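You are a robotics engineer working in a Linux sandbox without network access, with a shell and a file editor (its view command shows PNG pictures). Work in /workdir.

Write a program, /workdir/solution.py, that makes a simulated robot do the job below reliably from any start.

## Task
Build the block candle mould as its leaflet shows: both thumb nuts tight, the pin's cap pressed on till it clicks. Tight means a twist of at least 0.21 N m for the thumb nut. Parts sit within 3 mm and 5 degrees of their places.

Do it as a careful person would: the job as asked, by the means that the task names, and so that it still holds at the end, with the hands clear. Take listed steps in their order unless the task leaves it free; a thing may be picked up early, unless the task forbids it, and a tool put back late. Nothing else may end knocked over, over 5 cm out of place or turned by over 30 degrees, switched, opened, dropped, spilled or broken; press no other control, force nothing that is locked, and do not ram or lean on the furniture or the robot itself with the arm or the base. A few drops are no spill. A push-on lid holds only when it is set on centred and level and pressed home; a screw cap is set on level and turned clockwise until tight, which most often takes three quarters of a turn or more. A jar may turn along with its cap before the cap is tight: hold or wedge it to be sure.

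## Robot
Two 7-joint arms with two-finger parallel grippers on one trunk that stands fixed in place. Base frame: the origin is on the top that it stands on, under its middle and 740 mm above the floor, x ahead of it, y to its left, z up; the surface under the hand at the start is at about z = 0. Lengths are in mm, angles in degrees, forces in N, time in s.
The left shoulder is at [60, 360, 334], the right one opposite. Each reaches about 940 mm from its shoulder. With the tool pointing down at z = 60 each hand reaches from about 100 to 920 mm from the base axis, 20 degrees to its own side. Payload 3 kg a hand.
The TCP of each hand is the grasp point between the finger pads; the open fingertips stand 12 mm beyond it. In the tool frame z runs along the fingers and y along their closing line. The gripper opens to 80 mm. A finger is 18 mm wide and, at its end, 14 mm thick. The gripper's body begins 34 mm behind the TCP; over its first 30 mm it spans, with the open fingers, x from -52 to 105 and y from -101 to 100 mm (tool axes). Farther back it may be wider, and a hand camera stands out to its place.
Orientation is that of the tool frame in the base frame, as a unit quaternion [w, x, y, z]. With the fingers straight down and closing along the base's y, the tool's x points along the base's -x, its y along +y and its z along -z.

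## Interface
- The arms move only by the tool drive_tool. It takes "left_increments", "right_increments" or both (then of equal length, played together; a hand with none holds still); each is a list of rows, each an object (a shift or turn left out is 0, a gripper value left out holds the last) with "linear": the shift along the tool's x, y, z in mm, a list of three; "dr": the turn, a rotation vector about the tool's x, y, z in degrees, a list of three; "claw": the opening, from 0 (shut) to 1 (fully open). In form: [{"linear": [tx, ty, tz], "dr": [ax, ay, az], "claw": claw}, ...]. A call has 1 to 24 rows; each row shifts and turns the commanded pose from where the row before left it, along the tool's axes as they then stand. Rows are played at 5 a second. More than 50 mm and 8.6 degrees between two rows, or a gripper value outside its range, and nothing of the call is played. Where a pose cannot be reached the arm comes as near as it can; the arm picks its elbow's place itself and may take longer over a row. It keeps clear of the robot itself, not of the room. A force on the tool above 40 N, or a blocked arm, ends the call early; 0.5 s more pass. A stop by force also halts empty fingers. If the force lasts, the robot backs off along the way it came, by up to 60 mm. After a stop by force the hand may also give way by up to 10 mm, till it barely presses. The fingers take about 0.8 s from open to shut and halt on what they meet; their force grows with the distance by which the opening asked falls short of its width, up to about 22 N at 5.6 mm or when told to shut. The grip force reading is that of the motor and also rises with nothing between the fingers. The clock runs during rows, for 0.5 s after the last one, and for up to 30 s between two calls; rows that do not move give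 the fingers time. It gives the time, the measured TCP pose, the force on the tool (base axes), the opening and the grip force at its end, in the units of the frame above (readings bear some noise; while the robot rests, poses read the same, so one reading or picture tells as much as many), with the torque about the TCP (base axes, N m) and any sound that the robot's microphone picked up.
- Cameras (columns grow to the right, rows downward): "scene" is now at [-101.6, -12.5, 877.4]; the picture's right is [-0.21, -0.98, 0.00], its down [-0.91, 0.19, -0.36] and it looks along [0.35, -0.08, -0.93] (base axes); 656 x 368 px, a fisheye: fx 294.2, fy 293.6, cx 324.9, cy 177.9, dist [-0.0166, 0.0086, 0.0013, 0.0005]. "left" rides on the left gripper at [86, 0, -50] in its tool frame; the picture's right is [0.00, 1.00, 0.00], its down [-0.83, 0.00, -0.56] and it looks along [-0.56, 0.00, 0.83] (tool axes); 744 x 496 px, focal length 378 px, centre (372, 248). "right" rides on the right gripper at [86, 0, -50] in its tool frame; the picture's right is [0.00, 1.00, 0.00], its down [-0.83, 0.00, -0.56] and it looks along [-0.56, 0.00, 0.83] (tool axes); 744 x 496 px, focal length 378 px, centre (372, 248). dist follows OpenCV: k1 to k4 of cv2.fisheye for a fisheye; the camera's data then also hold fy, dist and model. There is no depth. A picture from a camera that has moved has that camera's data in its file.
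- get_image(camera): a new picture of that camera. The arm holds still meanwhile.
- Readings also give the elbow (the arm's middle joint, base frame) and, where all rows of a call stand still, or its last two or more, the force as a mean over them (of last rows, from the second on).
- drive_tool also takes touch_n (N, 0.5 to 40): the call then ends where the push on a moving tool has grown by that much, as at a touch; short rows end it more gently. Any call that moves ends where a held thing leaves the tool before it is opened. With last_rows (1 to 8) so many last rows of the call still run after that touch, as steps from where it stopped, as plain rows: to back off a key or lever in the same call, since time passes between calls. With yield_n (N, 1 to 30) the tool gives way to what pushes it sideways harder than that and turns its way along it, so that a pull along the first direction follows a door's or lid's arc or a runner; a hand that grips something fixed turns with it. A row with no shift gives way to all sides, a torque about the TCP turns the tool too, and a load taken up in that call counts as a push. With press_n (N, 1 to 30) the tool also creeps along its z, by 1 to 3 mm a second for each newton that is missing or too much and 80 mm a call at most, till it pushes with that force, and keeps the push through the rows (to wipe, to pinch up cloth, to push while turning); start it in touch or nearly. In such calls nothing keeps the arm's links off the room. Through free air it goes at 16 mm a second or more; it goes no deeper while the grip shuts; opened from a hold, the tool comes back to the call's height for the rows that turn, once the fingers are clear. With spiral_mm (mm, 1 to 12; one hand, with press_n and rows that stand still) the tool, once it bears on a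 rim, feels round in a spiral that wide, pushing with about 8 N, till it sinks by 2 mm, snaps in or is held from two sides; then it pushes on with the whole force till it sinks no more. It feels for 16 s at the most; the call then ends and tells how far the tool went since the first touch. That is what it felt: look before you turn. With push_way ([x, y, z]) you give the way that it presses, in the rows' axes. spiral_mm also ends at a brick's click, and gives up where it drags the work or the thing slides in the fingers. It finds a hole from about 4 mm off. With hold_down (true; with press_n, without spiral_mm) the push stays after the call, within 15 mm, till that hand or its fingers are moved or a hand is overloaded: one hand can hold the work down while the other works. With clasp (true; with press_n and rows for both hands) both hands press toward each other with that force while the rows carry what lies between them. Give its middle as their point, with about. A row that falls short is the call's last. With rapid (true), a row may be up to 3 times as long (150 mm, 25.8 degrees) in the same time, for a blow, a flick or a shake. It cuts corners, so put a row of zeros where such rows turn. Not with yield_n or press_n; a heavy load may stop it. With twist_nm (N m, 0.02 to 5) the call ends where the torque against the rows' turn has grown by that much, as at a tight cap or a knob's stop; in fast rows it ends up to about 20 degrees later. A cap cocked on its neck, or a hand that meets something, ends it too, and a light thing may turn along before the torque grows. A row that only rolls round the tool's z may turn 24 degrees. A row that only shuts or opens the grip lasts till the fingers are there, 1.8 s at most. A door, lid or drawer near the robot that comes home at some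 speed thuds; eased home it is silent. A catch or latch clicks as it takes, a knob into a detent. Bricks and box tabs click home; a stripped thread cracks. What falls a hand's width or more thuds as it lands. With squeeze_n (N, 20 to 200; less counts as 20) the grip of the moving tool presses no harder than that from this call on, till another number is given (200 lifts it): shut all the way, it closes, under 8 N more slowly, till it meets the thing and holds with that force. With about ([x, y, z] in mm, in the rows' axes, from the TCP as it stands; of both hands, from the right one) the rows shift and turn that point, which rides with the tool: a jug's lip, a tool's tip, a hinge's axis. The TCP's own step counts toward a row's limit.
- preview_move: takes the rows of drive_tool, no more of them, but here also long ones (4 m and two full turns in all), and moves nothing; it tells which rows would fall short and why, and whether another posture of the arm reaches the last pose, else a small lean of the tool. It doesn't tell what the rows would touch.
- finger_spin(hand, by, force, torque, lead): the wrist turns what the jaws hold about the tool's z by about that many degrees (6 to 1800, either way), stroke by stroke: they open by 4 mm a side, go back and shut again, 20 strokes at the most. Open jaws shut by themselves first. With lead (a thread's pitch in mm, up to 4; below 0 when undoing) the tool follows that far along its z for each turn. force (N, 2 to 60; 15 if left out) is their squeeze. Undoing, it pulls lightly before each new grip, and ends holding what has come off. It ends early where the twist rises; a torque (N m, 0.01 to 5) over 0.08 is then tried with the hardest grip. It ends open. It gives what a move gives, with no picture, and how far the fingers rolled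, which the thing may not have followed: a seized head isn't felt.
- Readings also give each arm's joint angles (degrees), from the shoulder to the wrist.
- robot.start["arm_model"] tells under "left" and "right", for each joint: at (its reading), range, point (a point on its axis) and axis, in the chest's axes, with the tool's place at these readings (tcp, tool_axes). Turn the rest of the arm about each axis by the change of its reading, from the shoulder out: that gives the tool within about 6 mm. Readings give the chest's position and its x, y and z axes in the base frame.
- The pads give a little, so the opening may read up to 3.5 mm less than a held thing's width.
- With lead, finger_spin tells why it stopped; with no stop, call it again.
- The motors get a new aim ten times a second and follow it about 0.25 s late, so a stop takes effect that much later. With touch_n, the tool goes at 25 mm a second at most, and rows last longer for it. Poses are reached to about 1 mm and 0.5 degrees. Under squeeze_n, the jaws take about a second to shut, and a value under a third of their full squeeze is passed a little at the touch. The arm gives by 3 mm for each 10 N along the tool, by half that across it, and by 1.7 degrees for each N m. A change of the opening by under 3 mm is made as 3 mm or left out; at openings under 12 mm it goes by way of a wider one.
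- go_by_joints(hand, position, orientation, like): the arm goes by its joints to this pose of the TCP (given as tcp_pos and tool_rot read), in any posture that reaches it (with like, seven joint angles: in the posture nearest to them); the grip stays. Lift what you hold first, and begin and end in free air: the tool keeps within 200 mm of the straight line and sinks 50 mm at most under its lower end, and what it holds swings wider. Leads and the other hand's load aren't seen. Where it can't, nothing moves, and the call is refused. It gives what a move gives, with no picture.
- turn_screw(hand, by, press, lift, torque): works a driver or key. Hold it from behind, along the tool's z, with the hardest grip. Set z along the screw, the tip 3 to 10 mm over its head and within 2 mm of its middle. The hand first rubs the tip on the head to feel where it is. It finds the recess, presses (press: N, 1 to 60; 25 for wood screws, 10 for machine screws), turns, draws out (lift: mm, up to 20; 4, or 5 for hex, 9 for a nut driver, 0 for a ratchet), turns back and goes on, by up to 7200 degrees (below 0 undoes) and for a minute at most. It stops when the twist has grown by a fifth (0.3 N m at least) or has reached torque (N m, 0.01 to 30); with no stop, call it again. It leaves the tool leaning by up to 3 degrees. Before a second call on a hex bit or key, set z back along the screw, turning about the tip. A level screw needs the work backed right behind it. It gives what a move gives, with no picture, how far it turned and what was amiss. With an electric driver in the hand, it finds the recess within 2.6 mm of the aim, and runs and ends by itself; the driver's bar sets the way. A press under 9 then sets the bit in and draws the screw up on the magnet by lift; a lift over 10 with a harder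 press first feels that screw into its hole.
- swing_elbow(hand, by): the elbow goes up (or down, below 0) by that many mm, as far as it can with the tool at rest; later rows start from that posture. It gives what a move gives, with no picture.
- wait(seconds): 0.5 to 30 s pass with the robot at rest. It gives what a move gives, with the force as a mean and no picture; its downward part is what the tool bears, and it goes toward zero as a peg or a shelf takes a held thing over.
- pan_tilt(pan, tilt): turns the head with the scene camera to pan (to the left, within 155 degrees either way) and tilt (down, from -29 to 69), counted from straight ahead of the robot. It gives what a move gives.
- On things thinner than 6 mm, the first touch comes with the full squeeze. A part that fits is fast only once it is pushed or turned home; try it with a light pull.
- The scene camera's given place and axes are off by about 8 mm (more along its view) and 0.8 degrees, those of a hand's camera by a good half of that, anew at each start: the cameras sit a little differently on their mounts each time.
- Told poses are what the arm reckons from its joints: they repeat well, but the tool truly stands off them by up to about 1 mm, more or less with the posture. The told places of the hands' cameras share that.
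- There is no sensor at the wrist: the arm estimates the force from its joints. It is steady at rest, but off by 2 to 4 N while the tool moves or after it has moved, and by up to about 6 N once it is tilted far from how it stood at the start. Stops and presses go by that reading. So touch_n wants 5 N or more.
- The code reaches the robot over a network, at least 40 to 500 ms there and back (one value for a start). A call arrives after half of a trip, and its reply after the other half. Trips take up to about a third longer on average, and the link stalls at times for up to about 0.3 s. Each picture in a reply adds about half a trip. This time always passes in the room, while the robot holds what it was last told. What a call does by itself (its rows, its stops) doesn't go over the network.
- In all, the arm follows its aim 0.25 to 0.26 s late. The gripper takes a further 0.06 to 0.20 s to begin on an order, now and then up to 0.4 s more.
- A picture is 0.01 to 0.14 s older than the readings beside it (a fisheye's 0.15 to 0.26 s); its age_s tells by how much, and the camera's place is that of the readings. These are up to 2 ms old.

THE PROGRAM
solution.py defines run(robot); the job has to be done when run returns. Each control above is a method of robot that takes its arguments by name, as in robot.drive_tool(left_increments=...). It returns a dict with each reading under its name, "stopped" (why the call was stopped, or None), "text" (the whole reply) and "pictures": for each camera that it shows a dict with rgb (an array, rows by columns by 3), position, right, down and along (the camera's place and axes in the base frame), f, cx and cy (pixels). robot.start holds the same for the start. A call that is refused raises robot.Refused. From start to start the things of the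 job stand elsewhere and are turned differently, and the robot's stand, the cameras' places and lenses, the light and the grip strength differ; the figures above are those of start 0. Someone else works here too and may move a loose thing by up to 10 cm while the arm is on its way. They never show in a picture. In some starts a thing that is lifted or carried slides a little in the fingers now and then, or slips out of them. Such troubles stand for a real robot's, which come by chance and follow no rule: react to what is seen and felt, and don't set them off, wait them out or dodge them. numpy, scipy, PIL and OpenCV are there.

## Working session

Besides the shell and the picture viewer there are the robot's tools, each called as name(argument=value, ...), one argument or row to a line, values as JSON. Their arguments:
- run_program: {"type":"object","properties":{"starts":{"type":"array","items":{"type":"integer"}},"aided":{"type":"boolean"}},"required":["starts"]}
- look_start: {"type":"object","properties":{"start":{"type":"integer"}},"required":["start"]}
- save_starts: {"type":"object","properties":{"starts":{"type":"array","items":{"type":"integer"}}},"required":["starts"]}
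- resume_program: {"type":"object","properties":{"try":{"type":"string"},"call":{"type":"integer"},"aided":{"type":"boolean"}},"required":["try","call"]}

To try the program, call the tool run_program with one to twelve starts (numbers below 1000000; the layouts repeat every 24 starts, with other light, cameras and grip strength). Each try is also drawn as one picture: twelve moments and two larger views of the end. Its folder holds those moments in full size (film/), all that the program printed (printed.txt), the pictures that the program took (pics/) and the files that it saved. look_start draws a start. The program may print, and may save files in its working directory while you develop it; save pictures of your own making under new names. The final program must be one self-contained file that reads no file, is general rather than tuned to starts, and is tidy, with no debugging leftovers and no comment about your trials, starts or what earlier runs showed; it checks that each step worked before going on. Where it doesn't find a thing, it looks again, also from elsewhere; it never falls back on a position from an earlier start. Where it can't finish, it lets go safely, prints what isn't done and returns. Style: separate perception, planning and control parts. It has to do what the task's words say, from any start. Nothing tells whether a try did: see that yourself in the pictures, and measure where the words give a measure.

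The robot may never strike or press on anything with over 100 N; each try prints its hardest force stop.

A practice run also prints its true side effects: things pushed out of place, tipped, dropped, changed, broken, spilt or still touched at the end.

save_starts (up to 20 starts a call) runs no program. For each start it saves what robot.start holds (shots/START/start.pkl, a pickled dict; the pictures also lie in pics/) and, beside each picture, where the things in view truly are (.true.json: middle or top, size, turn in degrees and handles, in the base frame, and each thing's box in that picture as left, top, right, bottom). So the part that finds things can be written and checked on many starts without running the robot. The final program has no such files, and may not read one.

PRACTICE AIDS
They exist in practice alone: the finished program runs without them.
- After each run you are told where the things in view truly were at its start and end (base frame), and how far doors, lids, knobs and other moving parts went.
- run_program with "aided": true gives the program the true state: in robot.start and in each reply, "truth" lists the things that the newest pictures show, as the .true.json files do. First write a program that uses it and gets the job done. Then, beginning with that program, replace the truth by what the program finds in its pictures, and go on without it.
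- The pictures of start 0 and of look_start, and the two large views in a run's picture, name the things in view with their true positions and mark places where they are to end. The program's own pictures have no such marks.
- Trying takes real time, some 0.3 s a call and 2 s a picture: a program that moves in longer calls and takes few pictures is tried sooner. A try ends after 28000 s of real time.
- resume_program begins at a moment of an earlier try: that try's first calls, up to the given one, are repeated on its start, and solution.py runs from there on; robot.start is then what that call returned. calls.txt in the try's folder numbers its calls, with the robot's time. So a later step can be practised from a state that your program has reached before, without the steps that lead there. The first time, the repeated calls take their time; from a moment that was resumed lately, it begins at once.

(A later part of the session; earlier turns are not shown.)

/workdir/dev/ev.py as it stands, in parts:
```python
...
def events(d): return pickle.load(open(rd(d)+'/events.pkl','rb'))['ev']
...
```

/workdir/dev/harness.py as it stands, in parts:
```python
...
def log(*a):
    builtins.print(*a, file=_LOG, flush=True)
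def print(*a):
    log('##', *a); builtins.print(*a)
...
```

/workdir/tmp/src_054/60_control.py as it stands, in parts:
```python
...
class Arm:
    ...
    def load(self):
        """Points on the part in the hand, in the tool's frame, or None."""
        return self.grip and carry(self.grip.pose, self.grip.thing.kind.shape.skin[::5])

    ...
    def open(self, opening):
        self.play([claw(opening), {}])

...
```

View /workdir/tmp/m.png

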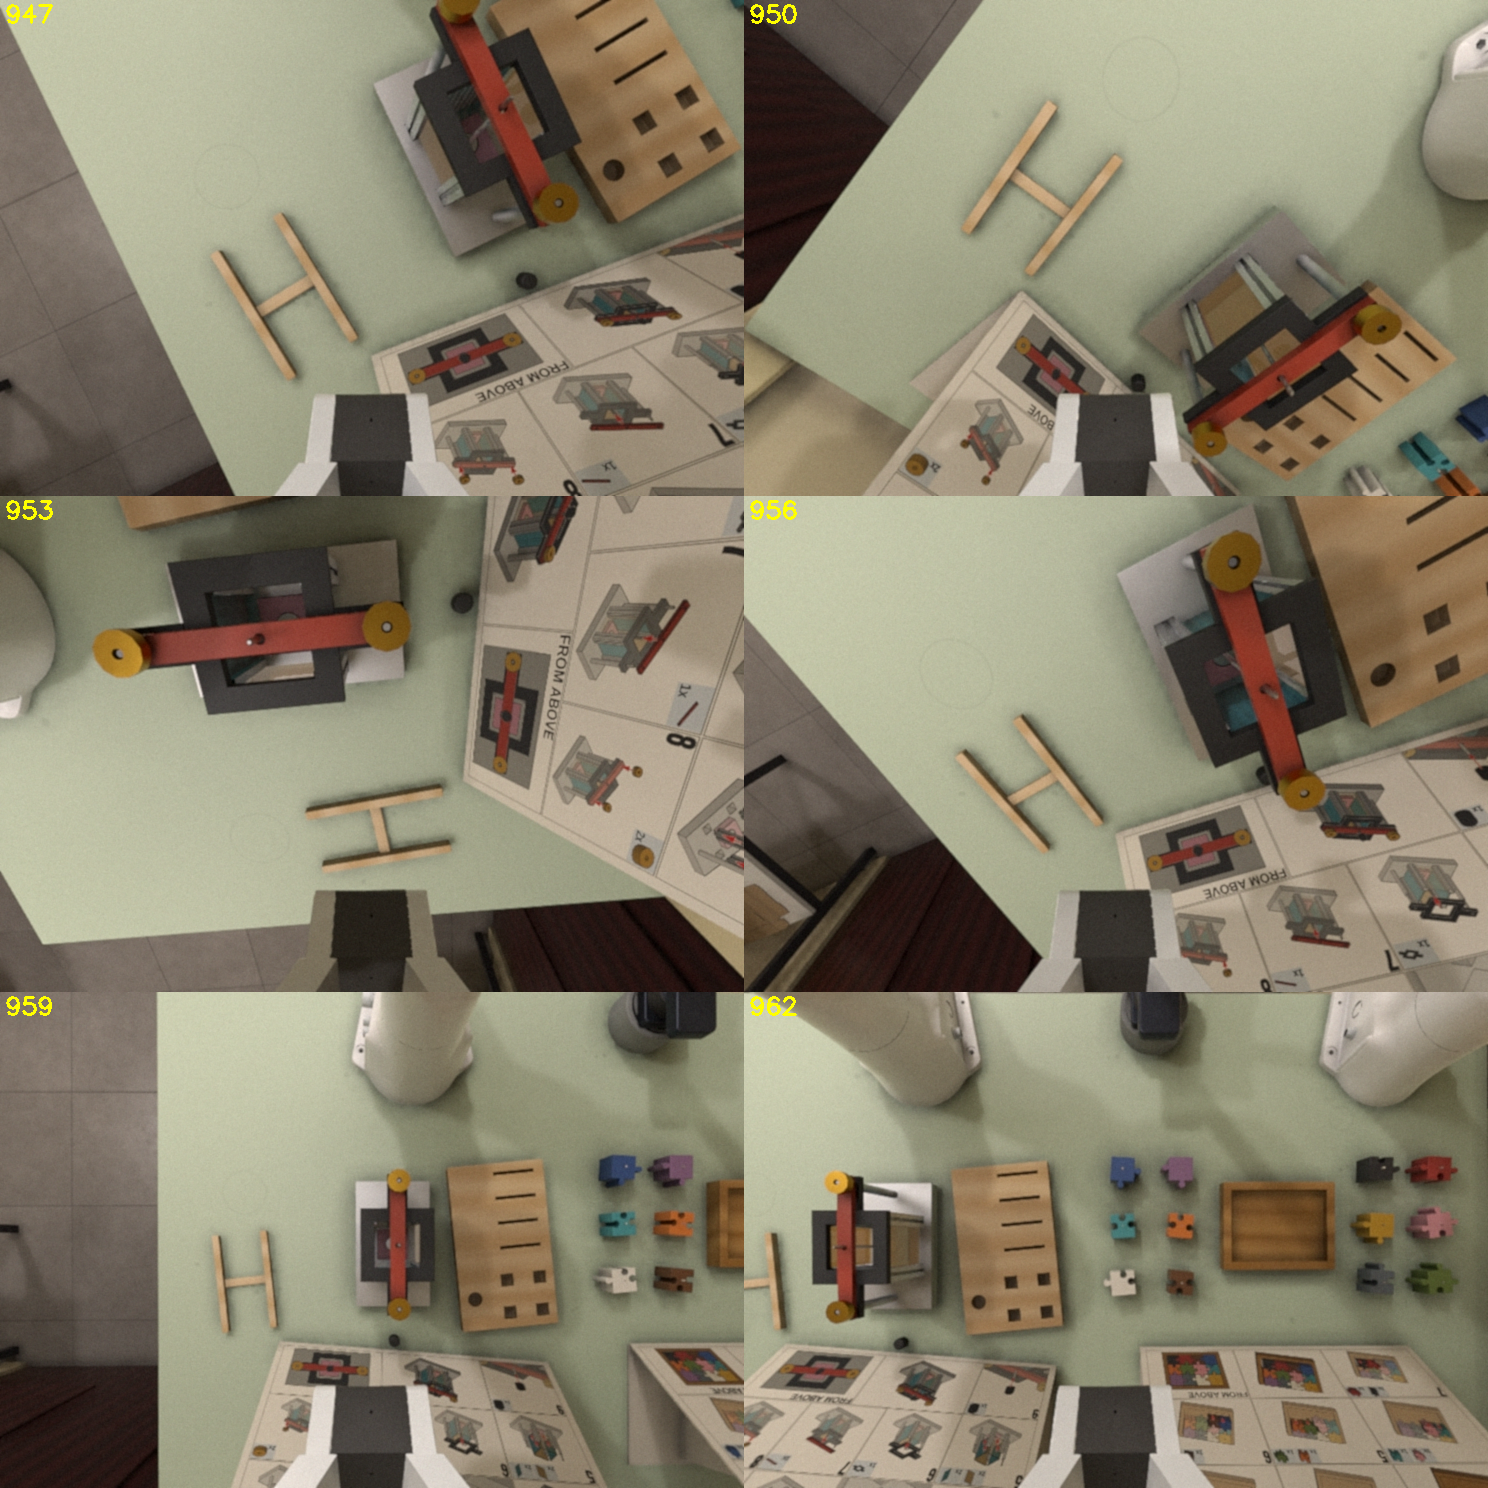

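```bash
cd /workdir && python3 - <<'E'
import pickle
T=pickle.load(open('runs/056_start117/events.pkl','rb'))['truth']
print(T[-1])
last={}
for n,t in T:
    if n<380: continue
    nm=t.get('name'); m=t.get('middle') or t.get('top')
    if m is None or not any(k in nm for k in ('frame','bar','post','wall','nut')) or 'rest' in nm: continue
    if abs(m[0]-349)>100 or abs(m[1]+393)>60: continue
    key=(nm,round((m[0]-349)/36),round((m[1]+393)/36))
    v=(m[2],tuple(t.get('size',())),t.get('tilt'))
    if last.get(key)!=v: print(n,key,m,t.get('size'),{k:v for k,v in t.items() if k not in('name','middle','size','box')})
    last[key]=v
E
```

```text
(969, {'name': 'pin cap', 'centre': [500.0, -390.0, 8.0], 'size': [18.0, 18.0, 15.0], 'yaw': -28.0, 'tilt': 0, 'foot_top_z': [0.0, 15.0]})
```

```bash
cd /workdir && python3 - <<'E'
import pickle
T=pickle.load(open('runs/056_start117/events.pkl','rb'))['truth']
last={}
for n,t in T:
    if n<380: continue
    nm=t.get('name'); m=t.get('centre')
    if m is None or not any(k in nm for k in ('frame','bar','post','wall','nut','pin')) or 'rest' in nm: continue
    if abs(m[0]-349)>100 or abs(m[1]+393)>60: continue
    key=(nm,round((m[0]-349)/36),round((m[1]+393)/36))
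    v=(m[2],t.get('tilt'),tuple(t['foot_top_z']))
    if last.get(key)!=v: print(n,key,m,t['yaw'],t['tilt'],t['foot_top_z'])
    last[key]=v
E
sed -n 880,972p runs/056_start117/log.txt | grep -v "image\|track" | cut -c1-170
```

```text
380 ('wick pin', 0, 0) [349.0, -392.0, 85.0] 111.0 0 [26.0, 144.0]
380 ('corner post', 1, -1) [385.0, -427.0, 57.0] -180.0 0 [7.0, 107.0]
380 ('corner post', -1, -1) [314.0, -427.0, 57.0] -180.0 0 [7.0, 107.0]
380 ('corner post', -1, 1) [313.0, -356.0, 57.0] 0.0 0 [7.0, 107.0]
380 ('corner post', 1, 1) [385.0, -355.0, 57.0] -90.0 0 [7.0, 107.0]
380 ('fluted mould wall', 1, 0) [385.0, -391.0, 64.0] -90.0 0 [21.0, 107.0]
390 ('fluted mould wall', -1, 0) [314.0, -391.0, 288.0] -90.0 0 [246.0, 331.0]
394 ('fluted mould wall', -1, 0) [313.0, -392.0, 206.0] -89.0 0 [163.0, 249.0]
395 ('fluted mould wall', -1, 0) [313.0, -392.0, 207.0] -89.0 0 [164.0, 249.0]
396 ('fluted mould wall', -1, 0) [313.0, -392.0, 166.0] -89.0 0 [123.0, 209.0]
398 ('fluted mould wall', -1, 0) [312.0, -392.0, 157.0] -89.0 0 [115.0, 200.0]
400 ('fluted mould wall', -1, 0) [312.0, -392.0, 153.0] -89.0 1 [110.0, 196.0]
401 ('fluted mould wall', -1, 0) [313.0, -392.0, 153.0] -89.0 0 [110.0, 196.0]
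402 ('fluted mould wall', -1, 0) [313.0, -392.0, 146.0] -89.0 0 [104.0, 189.0]
403 ('fluted mould wall', -1, 0) [313.0, -392.0, 87.0] -89.0 0 [44.0, 130.0]
404 ('fluted mould wall', -1, 0) [313.0, -392.0, 64.0] -89.0 0 [21.0, 107.0]
426 ('smooth mould wall', 0, -1) [349.0, -428.0, 288.0] -180.0 0 [245.0, 331.0]
430 ('smooth mould wall', 0, -1) [349.0, -428.0, 207.0] 180.0 0 [164.0, 250.0]
432 ('smooth mould wall', 0, -1) [350.0, -426.0, 166.0] -180.0 0 [123.0, 209.0]
434 ('smooth mould wall', 0, -1) [349.0, -426.0, 158.0] -180.0 1 [115.0, 201.0]
436 ('smooth mould wall', 0, -1) [349.0, -426.0, 153.0] -180.0 0 [110.0, 196.0]
437 ('smooth mould wall', 0, -1) [349.0, -426.0, 147.0] -180.0 0 [104.0, 190.0]
438 ('smooth mould wall', 0, -1) [350.0, -427.0, 81.0] -179.0 0 [38.0, 124.0]
439 ('smooth mould wall', 0, -1) [350.0, -427.0, 64.0] -180.0 0 [21.0, 107.0]
462 ('smooth mould wall', 0, 1) [350.0, -356.0, 290.0] 0.0 0 [248.0, 333.0]
463 ('smooth mould wall', 0, 1) [350.0, -356.0, 290.0] 0.0 0 [247.0, 333.0]
466 ('smooth mould wall', 0, 1) [350.0, -355.0, 207.0] 0.0 0 [165.0, 250.0]
467 ('smooth mould wall', 0, 1) [350.0, -355.0, 207.0] 0.0 0 [164.0, 250.0]
468 ('smooth mould wall', 0, 1) [349.0, -355.0, 166.0] 0.0 0 [123.0, 209.0]
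470 ('smooth mould wall', 0, 1) [348.0, -355.0, 156.0] 0.0 0 [113.0, 199.0]
472 ('smooth mould wall', 0, 1) [349.0, -354.0, 152.0] 1.0 0 [109.0, 195.0]
473 ('smooth mould wall', 0, 1) [349.0, -355.0, 153.0] 1.0 0 [110.0, 195.0]
474 ('smooth mould wall', 0, 1) [348.0, -355.0, 153.0] 1.0 0 [110.0, 196.0]
476 ('smooth mould wall', 0, 1) [349.0, -355.0, 152.0] 1.0 0 [109.0, 195.0]
478 ('smooth mould wall', 0, 1) [349.0, -354.0, 152.0] 1.0 0 [110.0, 195.0]
479 ('corner post', 1, 1) [385.0, -355.0, 57.0] -90.0 1 [7.0, 107.0]
479 ('smooth mould wall', 0, 1) [349.0, -354.0, 146.0] 1.0 0 [103.0, 189.0]
480 ('corner post', 1, 1) [385.0, -355.0, 57.0] -90.0 0 [7.0, 107.0]
480 ('smooth mould wall', 0, 1) [349.0, -355.0, 82.0] 1.0 0 [39.0, 125.0]
481 ('smooth mould wall', 0, 1) [348.0, -355.0, 64.0] 0.0 0 [21.0, 107.0]
504 ('top frame', 0, 0) [348.0, -391.0, 317.0] 0.0 5 [305.0, 330.0]
505 ('top frame', 0, 0) [348.0, -391.0, 318.0] 0.0 5 [305.0, 330.0]
506 ('top frame', 0, 0) [348.0, -391.0, 317.0] 0.0 5 [305.0, 330.0]
508 ('top frame', 0, 0) [347.0, -392.0, 195.0] 1.0 5 [182.0, 207.0]
509 ('top frame', 0, 0) [347.0, -392.0, 195.0] 1.0 5 [183.0, 207.0]
510 ('top frame', 0, 0) [349.0, -390.0, 153.0] 0.0 5 [141.0, 166.0]
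511 ('top frame', 0, 0) [349.0, -390.0, 154.0] 0.0 5 [141.0, 166.0]
512 ('top frame', 0, 0) [349.0, -392.0, 144.0] 0.0 4 [133.0, 156.0]
514 ('top frame', 0, 0) [349.0, -391.0, 141.0] 0.0 4 [129.0, 153.0]
515 ('top frame', 0, 0) [349.0, -391.0, 140.0] 0.0 4 [127.0, 152.0]
516 ('top frame', 0, 0) [349.0, -391.0, 140.0] 0.0 4 [128.0, 152.0]
517 ('top frame', 0, 0) [349.0, -391.0, 133.0] 0.0 4 [121.0, 146.0]
518 ('top frame', 0, 0) [349.0, -391.0, 112.0] 0.0 0 [107.0, 118.0]
519 ('top frame', 0, 0) [349.0, -391.0, 112.0] 0.0 0 [107.0, 117.0]
541 ('centring bar', 0, 0) [350.0, -390.0, 318.0] 0.0 5 [306.0, 329.0]
542 ('centring bar', 0, 0) [350.0, -391.0, 318.0] 0.0 4 [307.0, 329.0]
545 ('centring bar', 0, 0) [350.0, -392.0, 201.0] 0.0 4 [190.0, 212.0]
546 ('centring bar', 0, -1) [350.0, -419.0, 200.0] 0.0 4 [189.0, 211.0]
548 ('centring bar', 0, 1) [349.0, -363.0, 201.0] 0.0 4 [190.0, 212.0]
550 ('centring bar', 0, 0) [350.0, -391.0, 201.0] 0.0 4 [190.0, 211.0]
552 ('centring bar', 0, 0) [351.0, -392.0, 163.0] 0.0 1 [158.0, 169.0]
554 ('centring bar', 0, 0) [351.0, -392.0, 154.0] 0.0 0 [150.0, 159.0]
556 ('centring bar', 0, 0) [351.0, -392.0, 150.0] 0.0 0 [146.0, 155.0]
559 ('centring bar', 0, 0) [351.0, -392.0, 150.0] 0.0 1 [145.0, 155.0]
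560 ('centring bar', 0, 0) [351.0, -392.0, 149.0] 0.0 0 [145.0, 154.0]
561 ('centring bar', 0, 0) [351.0, -392.0, 150.0] 0.0 0 [145.0, 154.0]
562 ('centring bar', 0, 0) [351.0, -391.0, 150.0] 0.0 0 [146.0, 155.0]
563 ('centring bar', 0, 0) [351.0, -391.0, 144.0] 0.0 0 [139.0, 149.0]
564 ('centring bar', 0, 0) [350.0, -392.0, 144.0] 0.0 1 [139.0, 149.0]
565 ('centring bar', 0, 0) [350.0, -392.0, 138.0] 0.0 1 [133.0, 143.0]
566 ('centring bar', 0, 0) [350.0, -392.0, 123.0] 0.0 0 [119.0, 127.0]
589 ('thumb nut', -1, 0) [316.0, -399.0, 317.0] 89.0 1 [310.0, 324.0]
590 ('thumb nut', -1, 0) [316.0, -399.0, 317.0] 90.0 1 [309.0, 324.0]
593 ('thumb nut', -1, 0) [316.0, -399.0, 202.0] 90.0 1 [195.0, 209.0]
595 ('thumb nut', -2, 0) [272.0, -392.0, 160.0] 90.0 1 [153.0, 167.0]
597 ('thumb nut', -2, 0) [271.0, -392.0, 151.0] 90.0 1 [144.0, 159.0]
599 ('thumb nut', -2, 0) [271.0, -392.0, 147.0] 90.0 1 [140.0, 154.0]
600 ('thumb nut', -2, 0) [272.0, -392.0, 146.0] 90.0 1 [139.0, 153.0]
601 ('thumb nut', -2, 0) [271.0, -392.0, 147.0] 90.0 1 [139.0, 154.0]
602 ('thumb nut', -2, 0) [271.0, -392.0, 147.0] 90.0 1 [140.0, 155.0]
603 ('thumb nut', -2, 0) [271.0, -392.0, 140.0] 90.0 1 [133.0, 148.0]
604 ('thumb nut', -2, 0) [271.0, -392.0, 138.0] 90.0 0 [131.0, 145.0]
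631 ('thumb nut', 2, 0) [428.0, -391.0, 321.0] 84.0 0 [314.0, 328.0]
632 ('thumb nut', 2, 0) [427.0, -391.0, 320.0] 84.0 0 [313.0, 328.0]
635 ('thumb nut', 2, 0) [427.0, -391.0, 201.0] 84.0 0 [194.0, 208.0]
637 ('thumb nut', 2, 0) [427.0, -391.0, 160.0] 84.0 0 [153.0, 167.0]
639 ('thumb nut', 2, 0) [428.0, -391.0, 151.0] 84.0 0 [144.0, 158.0]
641 ('thumb nut', 2, 0) [427.0, -391.0, 146.0] 84.0 0 [139.0, 154.0]
642 ('thumb nut', 2, 0) [427.0, -391.0, 140.0] 84.0 0 [133.0, 147.0]
643 ('thumb nut', 2, 0) [427.0, -391.0, 138.0] 84.0 0 [131.0, 145.0]
667 ('thumb nut', -2, 0) [271.0, -392.0, 137.0] -154.0 0 [130.0, 144.0]
673 ('centring bar', 0, 0) [350.0, -393.0, 123.0] 0.0 1 [119.0, 127.0]
675 ('centring bar', 0, 0) [350.0, -393.0, 123.0] 0.0 0 [119.0, 127.0]
679 ('thumb nut', -2, 0) [271.0, -392.0, 136.0] -155.0 0 [129.0, 143.0]
682 ('centring bar', 0, 0) [350.0, -393.0, 123.0] 0.0 1 [119.0, 127.0]
683 ('centring bar', 0, 0) [350.0, -393.0, 123.0] 0.0 0 [119.0, 127.0]
684 ('centring bar', 0, 0) [350.0, -393.0, 123.0] 0.0 1 [119.0, 127.0]
685 ('centring bar', 0, 0) [350.0, -393.0, 123.0] 0.0 0 [119.0, 127.0]
691 ('thumb nut', -2, 0) [271.0, -393.0, 135.0] -155.0 0 [128.0, 142.0]
702 ('centring bar', 0, 0) [350.0, -393.0, 123.0] 1.0 1 [119.0, 127.0]
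704 ('centring bar', 0, 0) [350.0, -393.0, 123.0] 1.0 0 [119.0, 127.0]
704 ('thumb nut', -2, 0) [271.0, -393.0, 134.0] -155.0 0 [127.0, 141.0]
788 ('thumb nut', 2, 0) [427.0, -391.0, 137.0] -157.0 0 [130.0, 144.0]
802 ('thumb nut', 2, 0) [427.0, -392.0, 136.0] -158.0 0 [129.0, 143.0]
816 ('thumb nut', 2, 0) [427.0, -392.0, 135.0] -158.0 0 [128.0, 142.0]
830 ('thumb nut', 2, 0) [427.0, -392.0, 134.0] -158.0 0 [127.0, 141.0]
885 ('centring bar', 0, 0) [350.0, -393.0, 123.0] 0.0 0 [118.0, 127.0]
890 ('thumb nut', 2, 0) [427.0, -393.0, 133.0] -144.0 0 [126.0, 140.0]
896 ('centring bar', 0, 0) [350.0, -393.0, 122.0] 0.0 0 [118.0, 127.0]
900 ('centring bar', 0, 0) [350.0, -393.0, 122.0] 0.0 1 [117.0, 127.0]
902 ('thumb nut', 2, 0) [427.0, -393.0, 132.0] -143.0 0 [125.0, 139.0]
905 ('top frame', 0, 0) [350.0, -393.0, 112.0] 0.0 0 [107.0, 118.0]
906 ('top frame', 0, 0) [350.0, -393.0, 113.0] 0.0 0 [107.0, 118.0]
908 ('top frame', 0, 0) [350.0, -393.0, 113.0] 0.0 1 [107.0, 119.0]
472 866s drive l 3  p [ 348.2 -354.6  191.8] z [0.01 0.  ] F [-2.2  0.7  2.2] M [-0.02 -0.2   0.08] w 60.0   
473 867s drive l 5  p [ 348.4 -354.7  192. ] z [0.01 0.  ] F [ 0.2 -1.3  2. ] M [0.18 0.07 0.04] w 60.0   
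474 869s drive l 5  p [ 347.4 -354.8  192.2] z [0.01 0.  ] F [-0.5 -2.3  1.5] M [ 0.26 -0.15  0.02] w 60.0   
475 871s drive l 5  p [ 347.4 -354.7  192.2] z [0.01 0.  ] F [ 0.2 -1.4  1.7] M [0.13 0.02 0.05] w 60.0   
476 873s drive l 5  p [ 348.4 -355.1  191.4] z [0.01 0.  ] F [-1.9 -1.5  1.8] M [ 0.14 -0.21  0.02] w 60.0   
477 874s drive l 5  p [ 348.4 -355.1  191.8] z [0.01 0.  ] F [-2.6  1.   2.1] M [-0.12 -0.19  0.04] w 60.0   
478 876s drive l 5  p [ 348.  -354.2  192. ] z [0.01 0.  ] F [-0.9  0.3 -0.1] M [-0.04 -0.08  0.05] w 60.0   
479 878s drive l 4  p [ 348.1 -354.5  185.5] z [0.01 0.  ] F [ 0.  -0.2  0.4] M [0.08 0.11 0.04] w 60.0   
  probe short -0.3
480 883s drive l 22 {'touch_n': 7} p [ 347.8 -354.9  121.8] z [0.01 0.  ] F [-1.1 -1.7  1.8] M [ 0.08 -0.01  0.07] w 60.0 [ 68  55   0  64   0  60 -20]  
  down 0.5
481 884s drive l 2  p [ 347.8 -354.3  122.4] z [0.01 0.01] F [-1.2 -0.8  0.9] M [ 0.13 -0.15  0.03] w 69.0   
482 888s drive l 15  p [ 347.8 -354.3  206. ] z [0.01 0.01] F [-0.1 -2.7  0. ] M [ 0.36  0.04 -0.01] w 69.0 [ 68  50   0  61  -1  69 -20]  
483 890s drive l 5  p [ 349.7 -355.5  246.5] z [ 0. -0.] F [-1.2 -1.3 -0.3] M [ 0.06 -0.1  -0.06] w 69.0   
485 892s drive l 6  p [ 349.8 -355.5  329.1] z [ 0. -0.] F [-0.8  1.7 -0.9] M [-0.24 -0.11 -0.09] w 69.0   
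  sits [ 0.75 -0.07 -0.01  0.32  0.23  0.16]
=== checkpoint 9 call 486
MOVE frame right at [-60.   0.  13.] lean 0 drop 0 cost 0.7 to [ 348.44 -391.75  106.68] base
487 895s drive r 2  p [ 227.6 -669.8  501.1] z [-0.06  0.01] F [2.  2.3 1.8] M [-0.4   0.18  0.1 ] w 41.9   
488 898s go_by l 0  p [504.3  58.7 558.6] z [0.01 0.01] F [-0.4  0.   0.1] M [ 0.14 -0.13  0.09] w 69.0 [ 38  -2  -3  87  -1  95 -11]  
489 900s go_by l 0  p [299.  359.2 540. ] z [ 0. -0.] F [-1.3  0.6  1.7] M [ 0.1  -0.12  0.04] w 69.0 [  0 -54   0 132   0 102   0]  
490 903s go_by r 0  p [ 436.2 -680.3  330. ] z [-0. -0.] F [-0.5  0.7  2.8] M [-0.08 -0.28  0.05] w 41.9 [-40  -9  -1 129   0  60  45]  
491 904s drive r 1  p [ 436.  -680.4  330.4] z [ 0. -0.] F [-0.5  0.5  2.9] M [-0.06 -0.28  0.05] w 41.9   
492 preview_move every row is in reach
494 910s drive r 22  p [ 435.8 -679.9   88.6] z [-0. -0.] F [0.2 0.4 1.3] M [-0.31 -0.04  0.01] w 41.9 [-38  17  -2 138   1  24  45]  
496 912s drive r 5  p [ 436.  -680.9   49.5] z [-0. -0.] F [1.  0.7 2.6] M [-0.11 -0.03  0.09] w 41.9   
498 916s drive r 8 {'touch_n': 9} p [ 434.9 -681.1   24.2] z [0.01 0.  ] F [1.5 0.2 2. ] M [ 0.09  0.2  -0.12] w 41.9 [-41  27   1 136   0  16  45]  
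499 917s drive r 2  p [ 434.9 -681.1   24.3] z [0.01 0.  ] F [1.5 0.  2.1] M [ 0.11  0.21 -0.1 ] w 25.5   
  gripped 25.5
500 919s drive r 6  p [ 434.7 -680.9   48.7] z [0.01 0.  ] F [ 0.6 -0.6 -0.6] M [-0.12  0.11 -0.28] w 25.5   
501 921s drive r 5  p [ 435.5 -680.8   89. ] z [-0.  0.] F [ 1.4 -0.4 -1.5] M [-0.21  0.06  0.  ] w 25.5   
502 924s drive r 14  p [ 435.6 -679.6  329.4] z [-0. -0.] F [0.5 0.2 0.6] M [-0.04  0.04 -0.08] w 25.5 [-39  -9  -1 129   0  60  46]  
504 928s go_by r 0  p [ 408.6 -391.   330.1] z [0.01 0.  ] F [-0.4  1.3 -0.4] M [-0.28 -0.28 -0.07] w 25.5 [-63 -56  49 150  40  78 -40]  
505 929s drive r 1  p [ 408.8 -391.   329.7] z [ 0. -0.] F [-0.4  0.9 -0.3] M [-0.17 -0.35 -0.08] w 25.5   
506 preview_move every row is in reach
508 933s drive r 12  p [ 407.4 -391.1  207. ] z [ 0. -0.] F [1.1 0.8 1.7] M [-0.24  0.07  0.06] w 25.5 [-65 -48  66 159  52  58 -44]  
510 937s drive r 8  p [ 409.8 -390.3  166. ] z [0. 0.] F [-1.2  0.7  2.1] M [-0.22 -0.36 -0.02] w 25.5 [-70 -42  74 160  57  50 -45]  
512 939s drive r 3  p [ 409.4 -391.   156. ] z [-0.  0.] F [-0.9  1.2  1.2] M [-0.29 -0.15 -0.04] w 25.5   
514 942s drive r 3  p [ 409.3 -390.7  152.8] z [-0.   -0.01] F [-1.2  1.3  1.8] M [-0.4  -0.2  -0.07] w 25.5   
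515 944s drive r 5  p [ 409.7 -390.8  151.7] z [ 0. -0.] F [ 0.6  0.4 -0.2] M [-0.26 -0.09 -0.06] w 25.5   
516 945s drive r 5  p [ 409.5 -390.8  152.4] z [ 0. -0.] F [ 0.9 -0.2  0.5] M [-0.13  0.1   0.05] w 25.5   
517 947s drive r 4  p [ 409.7 -390.8  145.7] z [ 0. -0.] F [-0.2  0.9  1.9] M [-0.14  0.1   0.15] w 25.5   
  probe short -0.4
518 952s drive r 20 {'touch_n': 7} p [ 409.9 -391.2  119.5] z [ 0. -0.] F [0.2 1.5 2.9] M [-0.16  0.03  0.05] w 25.5 [-80 -35  88 160  62  40 -48] stopped in row 20 (righ
  down -0.1
519 953s drive r 2  p [ 409.9 -391.2  119.4] z [ 0. -0.] F [0.2 1.6 2.5] M [-0.18  0.1   0.04] w 33.5   
520 956s drive r 9  p [ 409.  -390.7  166.5] z [ 0. -0.] F [-0.2 -1.2 -2.7] M [-0.1   0.08 -0.09] w 33.5 [-69 -41  74 160  56  49 -44]  
521 957s drive r 5  p [ 409.4 -391.5  207.1] z [-0. -0.] F [1.3 1.6 0.2] M [-0.17  0.18 -0.16] w 33.5   
523 960s drive r 8  p [ 408.1 -391.9  329.6] z [-0.    0.01] F [-0.5 -0.4 -1.2] M [-0.2  -0.05 -0.07] w 33.5 [-63 -56  49 150  40  78 -40]  
  sits [ 0.57  0.3  -0.88  0.23  0.06 -0.27]
=== checkpoint 10 call 524
```

```bash
cd /workdir && cat > tmp/barstat.py <<'E'
import pickle,glob,re,sys
for d in sorted(glob.glob('runs/0[3-9]*')):
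    try: T=pickle.load(open(d+'/events.pkl','rb'))['truth']
    except Exception: continue
    if not T: continue
    L=open(d+'/log.txt').read().split('\n'); cur=None; call=0
    for i,l in enumerate(L):
        m=re.match(r'(\d+) ',l)
        if m: call=int(m[1])
        if l.startswith('MOVE '): cur=l.split()[1] if l.endswith('base') else None; downs=[]; side=l.split()[2]
        if cur in('bar','frame') and l.startswith('  down'): downs.append((float(l.split()[-1]),call,'stop' if 'stopped' in L[i-1] or 'stopped' in L[i-2] else 'free'))
        if cur in('bar','frame') and l.startswith('  sits'):
            nm='centring bar' if cur=='bar' else 'top frame'
            tr=[t for n,t in T if t['name']==nm and call-2<=n<=call+1]; b=[t for n,t in T if t['name']=='mould base' and n<=call+1]
            at=[[t['foot_top_z'] for n,t in T if t['name']==nm and n==c][:1] for _,c,_ in downs]
            z=float(l.split('[')[1].split(']')[0].split()[2])
            if tr and (cur=='bar' or abs(downs[0][0])>1 or tr[-1]['foot_top_z'][0]!=107): print(d[5:],cur,side[0],[(a,s) for a,_,s in downs],at,'sits',z,'true',tr[-1]['foot_top_z'],'***' if tr[-1]['foot_top_z'][1] not in(117,125) else '')
E
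python3 tmp/barstat.py | cut -c1-150
```

```text
033_start24 frame l [(-1.9, 'free')] [[[107.0, 117.0]]] sits -1.05 true [107.0, 117.0] 
033_start24 bar l [(-0.0, 'stop')] [[[117.0, 125.0]]] sits 0.12 true [117.0, 125.0] 
033_start25 bar r [(-0.3, 'stop')] [[[117.0, 125.0]]] sits -0.32 true [117.0, 125.0] 
033_start27 bar r [(0.4, 'stop')] [[[117.0, 125.0]]] sits 0.12 true [117.0, 125.0] 
034_start31 frame r [(-1.1, 'stop')] [[[107.0, 117.0]]] sits -0.97 true [107.0, 117.0] 
034_start37 bar r [(0.1, 'stop')] [[[117.0, 126.0]]] sits -0.22 true [117.0, 125.0] 
034_start46 bar r [(0.1, 'stop')] [[[117.0, 125.0]]] sits 0.19 true [117.0, 125.0] 
037_start28 frame r [(1.1, 'stop')] [[[107.0, 118.0]]] sits -0.32 true [107.0, 117.0] 
037_start28 bar r [(0.2, 'stop')] [[[117.0, 125.0]]] sits -0.0 true [117.0, 125.0] 
037_start31 bar l [(-0.1, 'stop')] [[[117.0, 125.0]]] sits -0.39 true [117.0, 125.0] 
037_start34 bar r [(-0.0, 'stop')] [[[117.0, 125.0]]] sits -0.1 true [117.0, 125.0] 
037_start44 bar r [(1.7, 'stop')] [[[119.0, 127.0]]] sits 0.2 true [119.0, 127.0] ***
040_start1 bar r [(1.0, 'stop')] [[[117.0, 127.0]]] sits 0.42 true [117.0, 127.0] ***
040_start10 bar r [(-0.2, 'stop')] [[[117.0, 125.0]]] sits -0.12 true [117.0, 125.0] 
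040_start15 bar r [(0.1, 'stop')] [[[117.0, 125.0]]] sits -0.1 true [117.0, 125.0] 
040_start20 bar r [(-0.1, 'stop')] [[[117.0, 125.0]]] sits -0.16 true [117.0, 125.0] 
040_start22 bar r [(0.0, 'stop')] [[[117.0, 125.0]]] sits 0.16 true [117.0, 125.0] 
040_start23 frame r [(10.3, 'stop'), (-1.4, 'free')] [[[119.0, 129.0]], [[107.0, 117.0]]] sits -1.1 true [107.0, 117.0] 
040_start23 bar l [(-0.2, 'stop')] [[[117.0, 127.0]]] sits 0.5 true [117.0, 127.0] ***
040_start3 bar r [(-0.8, 'stop')] [[[117.0, 125.0]]] sits -0.04 true [117.0, 125.0] 
040_start7 bar l [(1.7, 'stop')] [[[119.0, 127.0]]] sits 0.86 true [119.0, 127.0] ***
040_start8 bar l [(-0.2, 'stop')] [[[117.0, 125.0]]] sits 0.06 true [117.0, 125.0] 
048_start217 frame r [(1.4, 'stop')] [[[107.0, 117.0]]] sits 0.14 true [107.0, 117.0] 
048_start217 bar r [(1.5, 'stop')] [[[117.0, 127.0]]] sits 0.55 true [117.0, 125.0] 
048_start218 bar l [(0.7, 'free')] [[[117.0, 127.0]]] sits 0.48 true [117.0, 127.0] ***
048_start220 frame r [(1.2, 'stop')] [[[106.0, 128.0]]] sits -0.01 true [107.0, 117.0] 
048_start220 bar r [(2.0, 'stop')] [[[119.0, 127.0]]] sits 0.63 true [119.0, 127.0] ***
048_start223 frame r [(10.8, 'stop'), (-0.9, 'free')] [[[118.0, 129.0]], [[107.0, 117.0]]] sits -0.73 true [107.0, 117.0] 
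048_start223 bar l [(2.7, 'stop'), (1.2, 'stop')] [[[118.0, 127.0]], [[117.0, 125.0]]] sits -0.25 true [117.0, 125.0] 
048_start226 bar r [(-0.1, 'stop')] [[[117.0, 125.0]]] sits -0.3 true [117.0, 125.0] 
048_start227 bar r [(1.3, 'stop')] [[[117.0, 127.0]]] sits 0.18 true [117.0, 127.0] ***
048_start230 bar r [(0.1, 'stop')] [[[117.0, 125.0]]] sits 0.24 true [117.0, 125.0] 
048_start232 bar r [(0.0, 'stop')] [[[117.0, 125.0]]] sits 0.34 true [117.0, 125.0] 
048_start235 frame r [(11.6, 'stop'), (0.1, 'stop')] [[[116.0, 130.0]], [[107.0, 117.0]]] sits 0.01 true [107.0, 117.0] 
048_start235 bar r [(-0.1, 'stop')] [[[117.0, 125.0]]] sits 0.01 true [117.0, 125.0] 
048_start236 bar r [(-0.3, 'stop')] [[[117.0, 125.0]]] sits 0.13 true [117.0, 125.0] 
048_start238 frame r [(8.0, 'stop'), (0.7, 'stop')] [[[112.0, 131.0]], [[106.0, 121.0]]] sits 0.3 true [107.0, 117.0] 
048_start238 bar r [(0.7, 'stop')] [[[117.0, 126.0]]] sits 0.16 true [117.0, 125.0] 
052_start217 bar r [(-0.2, 'stop')] [[[117.0, 125.0]]] sits -0.0 true [117.0, 125.0] 
052_start220 bar r [(0.0, 'stop')] [[[117.0, 125.0]]] sits 0.22 true [117.0, 125.0] 
052_start223 frame r [(11.3, 'stop'), (-0.4, 'stop')] [[[119.0, 129.0]], [[107.0, 117.0]]] sits -0.3 true [107.0, 117.0] 
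052_start223 bar l [(-0.4, 'stop')] [[[117.0, 125.0]]] sits -0.18 true [117.0, 125.0] 
052_start231 bar r [(0.2, 'stop')] [[[117.0, 125.0]]] sits -0.12 true [117.0, 125.0] 
052_start235 bar r [(0.0, 'stop')] [[[117.0, 125.0]]] sits 0.04 true [117.0, 125.0] 
052_start236 bar r [(-0.1, 'stop')] [[[117.0, 125.0]]] sits 0.04 true [117.0, 125.0] 
053_start223 bar l [(0.2, 'stop')] [[[117.0, 125.0]]] sits -0.05 true [117.0, 125.0] 
053_start223 bar r [(2.0, 'stop')] [[[119.0, 127.0]]] sits 0.81 true [119.0, 127.0] ***
053_start231 frame r [(5.1, 'stop'), (0.0, 'stop')] [[[106.0, 130.0]], [[107.0, 117.0]]] sits -0.1 true [107.0, 117.0] 
053_start231 bar r [(-0.2, 'stop')] [[[117.0, 125.0]]] sits -0.2 true [117.0, 125.0] 
053_start231 bar r [(1.1, 'stop')] [[[119.0, 127.0]]] sits 0.34 true [119.0, 127.0] ***
053_start235 frame r [(10.0, 'stop'), (0.3, 'free')] [[[114.0, 130.0]], [[107.0, 118.0]]] sits -0.35 true [107.0, 117.0] 
053_start235 bar r [(-0.3, 'stop')] [[[117.0, 125.0]]] sits 0.21 true [117.0, 125.0] 
053_start235 bar r [(-0.2, 'stop')] [[[117.0, 125.0]]] sits -0.09 true [117.0, 125.0] 
053_start235 bar l [(-0.6, 'free')] [[[117.0, 125.0]]] sits -0.04 true [117.0, 125.0] 
054_start217 bar r [(1.6, 'stop')] [[[119.0, 127.0]]] sits 0.85 true [119.0, 127.0] ***
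054_start217 bar r [(1.6, 'stop')] [[[119.0, 127.0]]] sits 0.57 true [119.0, 127.0] ***
054_start217 bar r [(0.6, 'stop')] [[[117.0, 127.0]]] sits 0.57 true [117.0, 127.0] ***
054_start223 frame r [(10.8, 'stop'), (-1.3, 'free')] [[[119.0, 129.0]], [[107.0, 117.0]]] sits -0.84 true [107.0, 117.0] 
054_start223 bar l [(-0.1, 'stop')] [[[117.0, 125.0]]] sits -0.22 true [117.0, 125.0] 
054_start223 bar r [(0.3, 'stop')] [[[117.0, 126.0]]] sits 0.26 true [117.0, 125.0] 
054_start231 bar r [(2.0, 'stop')] [[[119.0, 127.0]]] sits 0.28 true [119.0, 127.0] ***
054_start231 bar r [(-0.0, 'stop')] [[[117.0, 125.0]]] sits -0.33 true [117.0, 125.0] 
054_start235 frame r [(11.2, 'stop'), (0.2, 'free')] [[[117.0, 130.0]], [[107.0, 118.0]]] sits -0.04 true [107.0, 117.0] 
054_start235 bar r [(-0.2, 'stop')] [[[117.0, 125.0]]] sits 0.29 true [117.0, 125.0] 
054_start235 bar l [(1.6, 'stop')] [[[119.0, 127.0]]] sits 0.54 true [119.0, 127.0] ***
056_start108 bar r [(-0.0, 'stop')] [[[117.0, 125.0]]] sits -0.0 true [117.0, 125.0] 
056_start109 frame r [(12.6, 'stop'), (0.4, 'stop')] [[[119.0, 131.0]], [[107.0, 118.0]]] sits -0.44 true [107.0, 117.0] 
056_start109 bar l [(0.9, 'stop')] [[[117.0, 126.0]]] sits 0.13 true [117.0, 125.0] 
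056_start110 bar r [(0.1, 'stop')] [[[117.0, 125.0]]] sits 0.27 true [117.0, 125.0] 
056_start111 frame r [(10.4, 'stop'), (-0.9, 'free')] [[[118.0, 129.0]], [[107.0, 117.0]]] sits 0.28 true [107.0, 117.0] 
056_start111 bar r [(0.2, 'stop')] [[[117.0, 127.0]]] sits -0.3 true [117.0, 125.0] 
056_start112 frame r [(8.1, 'stop'), (-0.4, 'stop')] [[[111.0, 130.0]], [[107.0, 119.0]]] sits -0.19 true [107.0, 117.0] 
056_start112 bar r [(0.7, 'stop')] [[[117.0, 127.0]]] sits 0.14 true [117.0, 125.0] 
056_start113 bar r [(-0.0, 'stop')] [[[117.0, 127.0]]] sits 0.13 true [117.0, 127.0] ***
056_start114 bar r [(1.0, 'stop')] [[[119.0, 127.0]]] sits 0.61 true [119.0, 127.0] ***
056_start115 frame r [(3.7, 'stop'), (0.2, 'stop')] [[[106.0, 130.0]], [[106.0, 123.0]]] sits -1.06 true [107.0, 117.0] 
056_start115 bar r [(-0.3, 'stop')] [[[117.0, 125.0]]] sits 0.26 true [117.0, 125.0] 
056_start116 frame r [(1.5, 'stop')] [[[107.0, 118.0]]] sits 0.4 true [107.0, 117.0] 
056_start116 bar r [(1.1, 'stop')] [[[117.0, 127.0]]] sits -0.28 true [117.0, 125.0] 
056_start117 bar r [(1.2, 'stop')] [[[119.0, 127.0]]] sits 0.76 true [119.0, 127.0] ***
056_start118 bar r [(-0.1, 'stop')] [[[117.0, 125.0]]] sits 0.17 true [117.0, 125.0] 
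056_start119 bar r [(-1.6, 'stop')] [[[117.0, 125.0]]] sits 0.09 true [117.0, 125.0] 
```

```bash
cd /workdir && python3 - <<'E'
import cv2,numpy as np
d='runs/056_start117/'
ims=[]
for n in (397,399,433,435):
    im=cv2.imread(f'{d}v{n}.png'); cv2.putText(im,str(n),(5,22),0,0.8,(0,255,255),2); ims.append(im)
cv2.imwrite('tmp/m.png',np.vstack([np.hstack(ims[k:k+2]) for k in (0,2)]))
E
```

```text
(no output)
```

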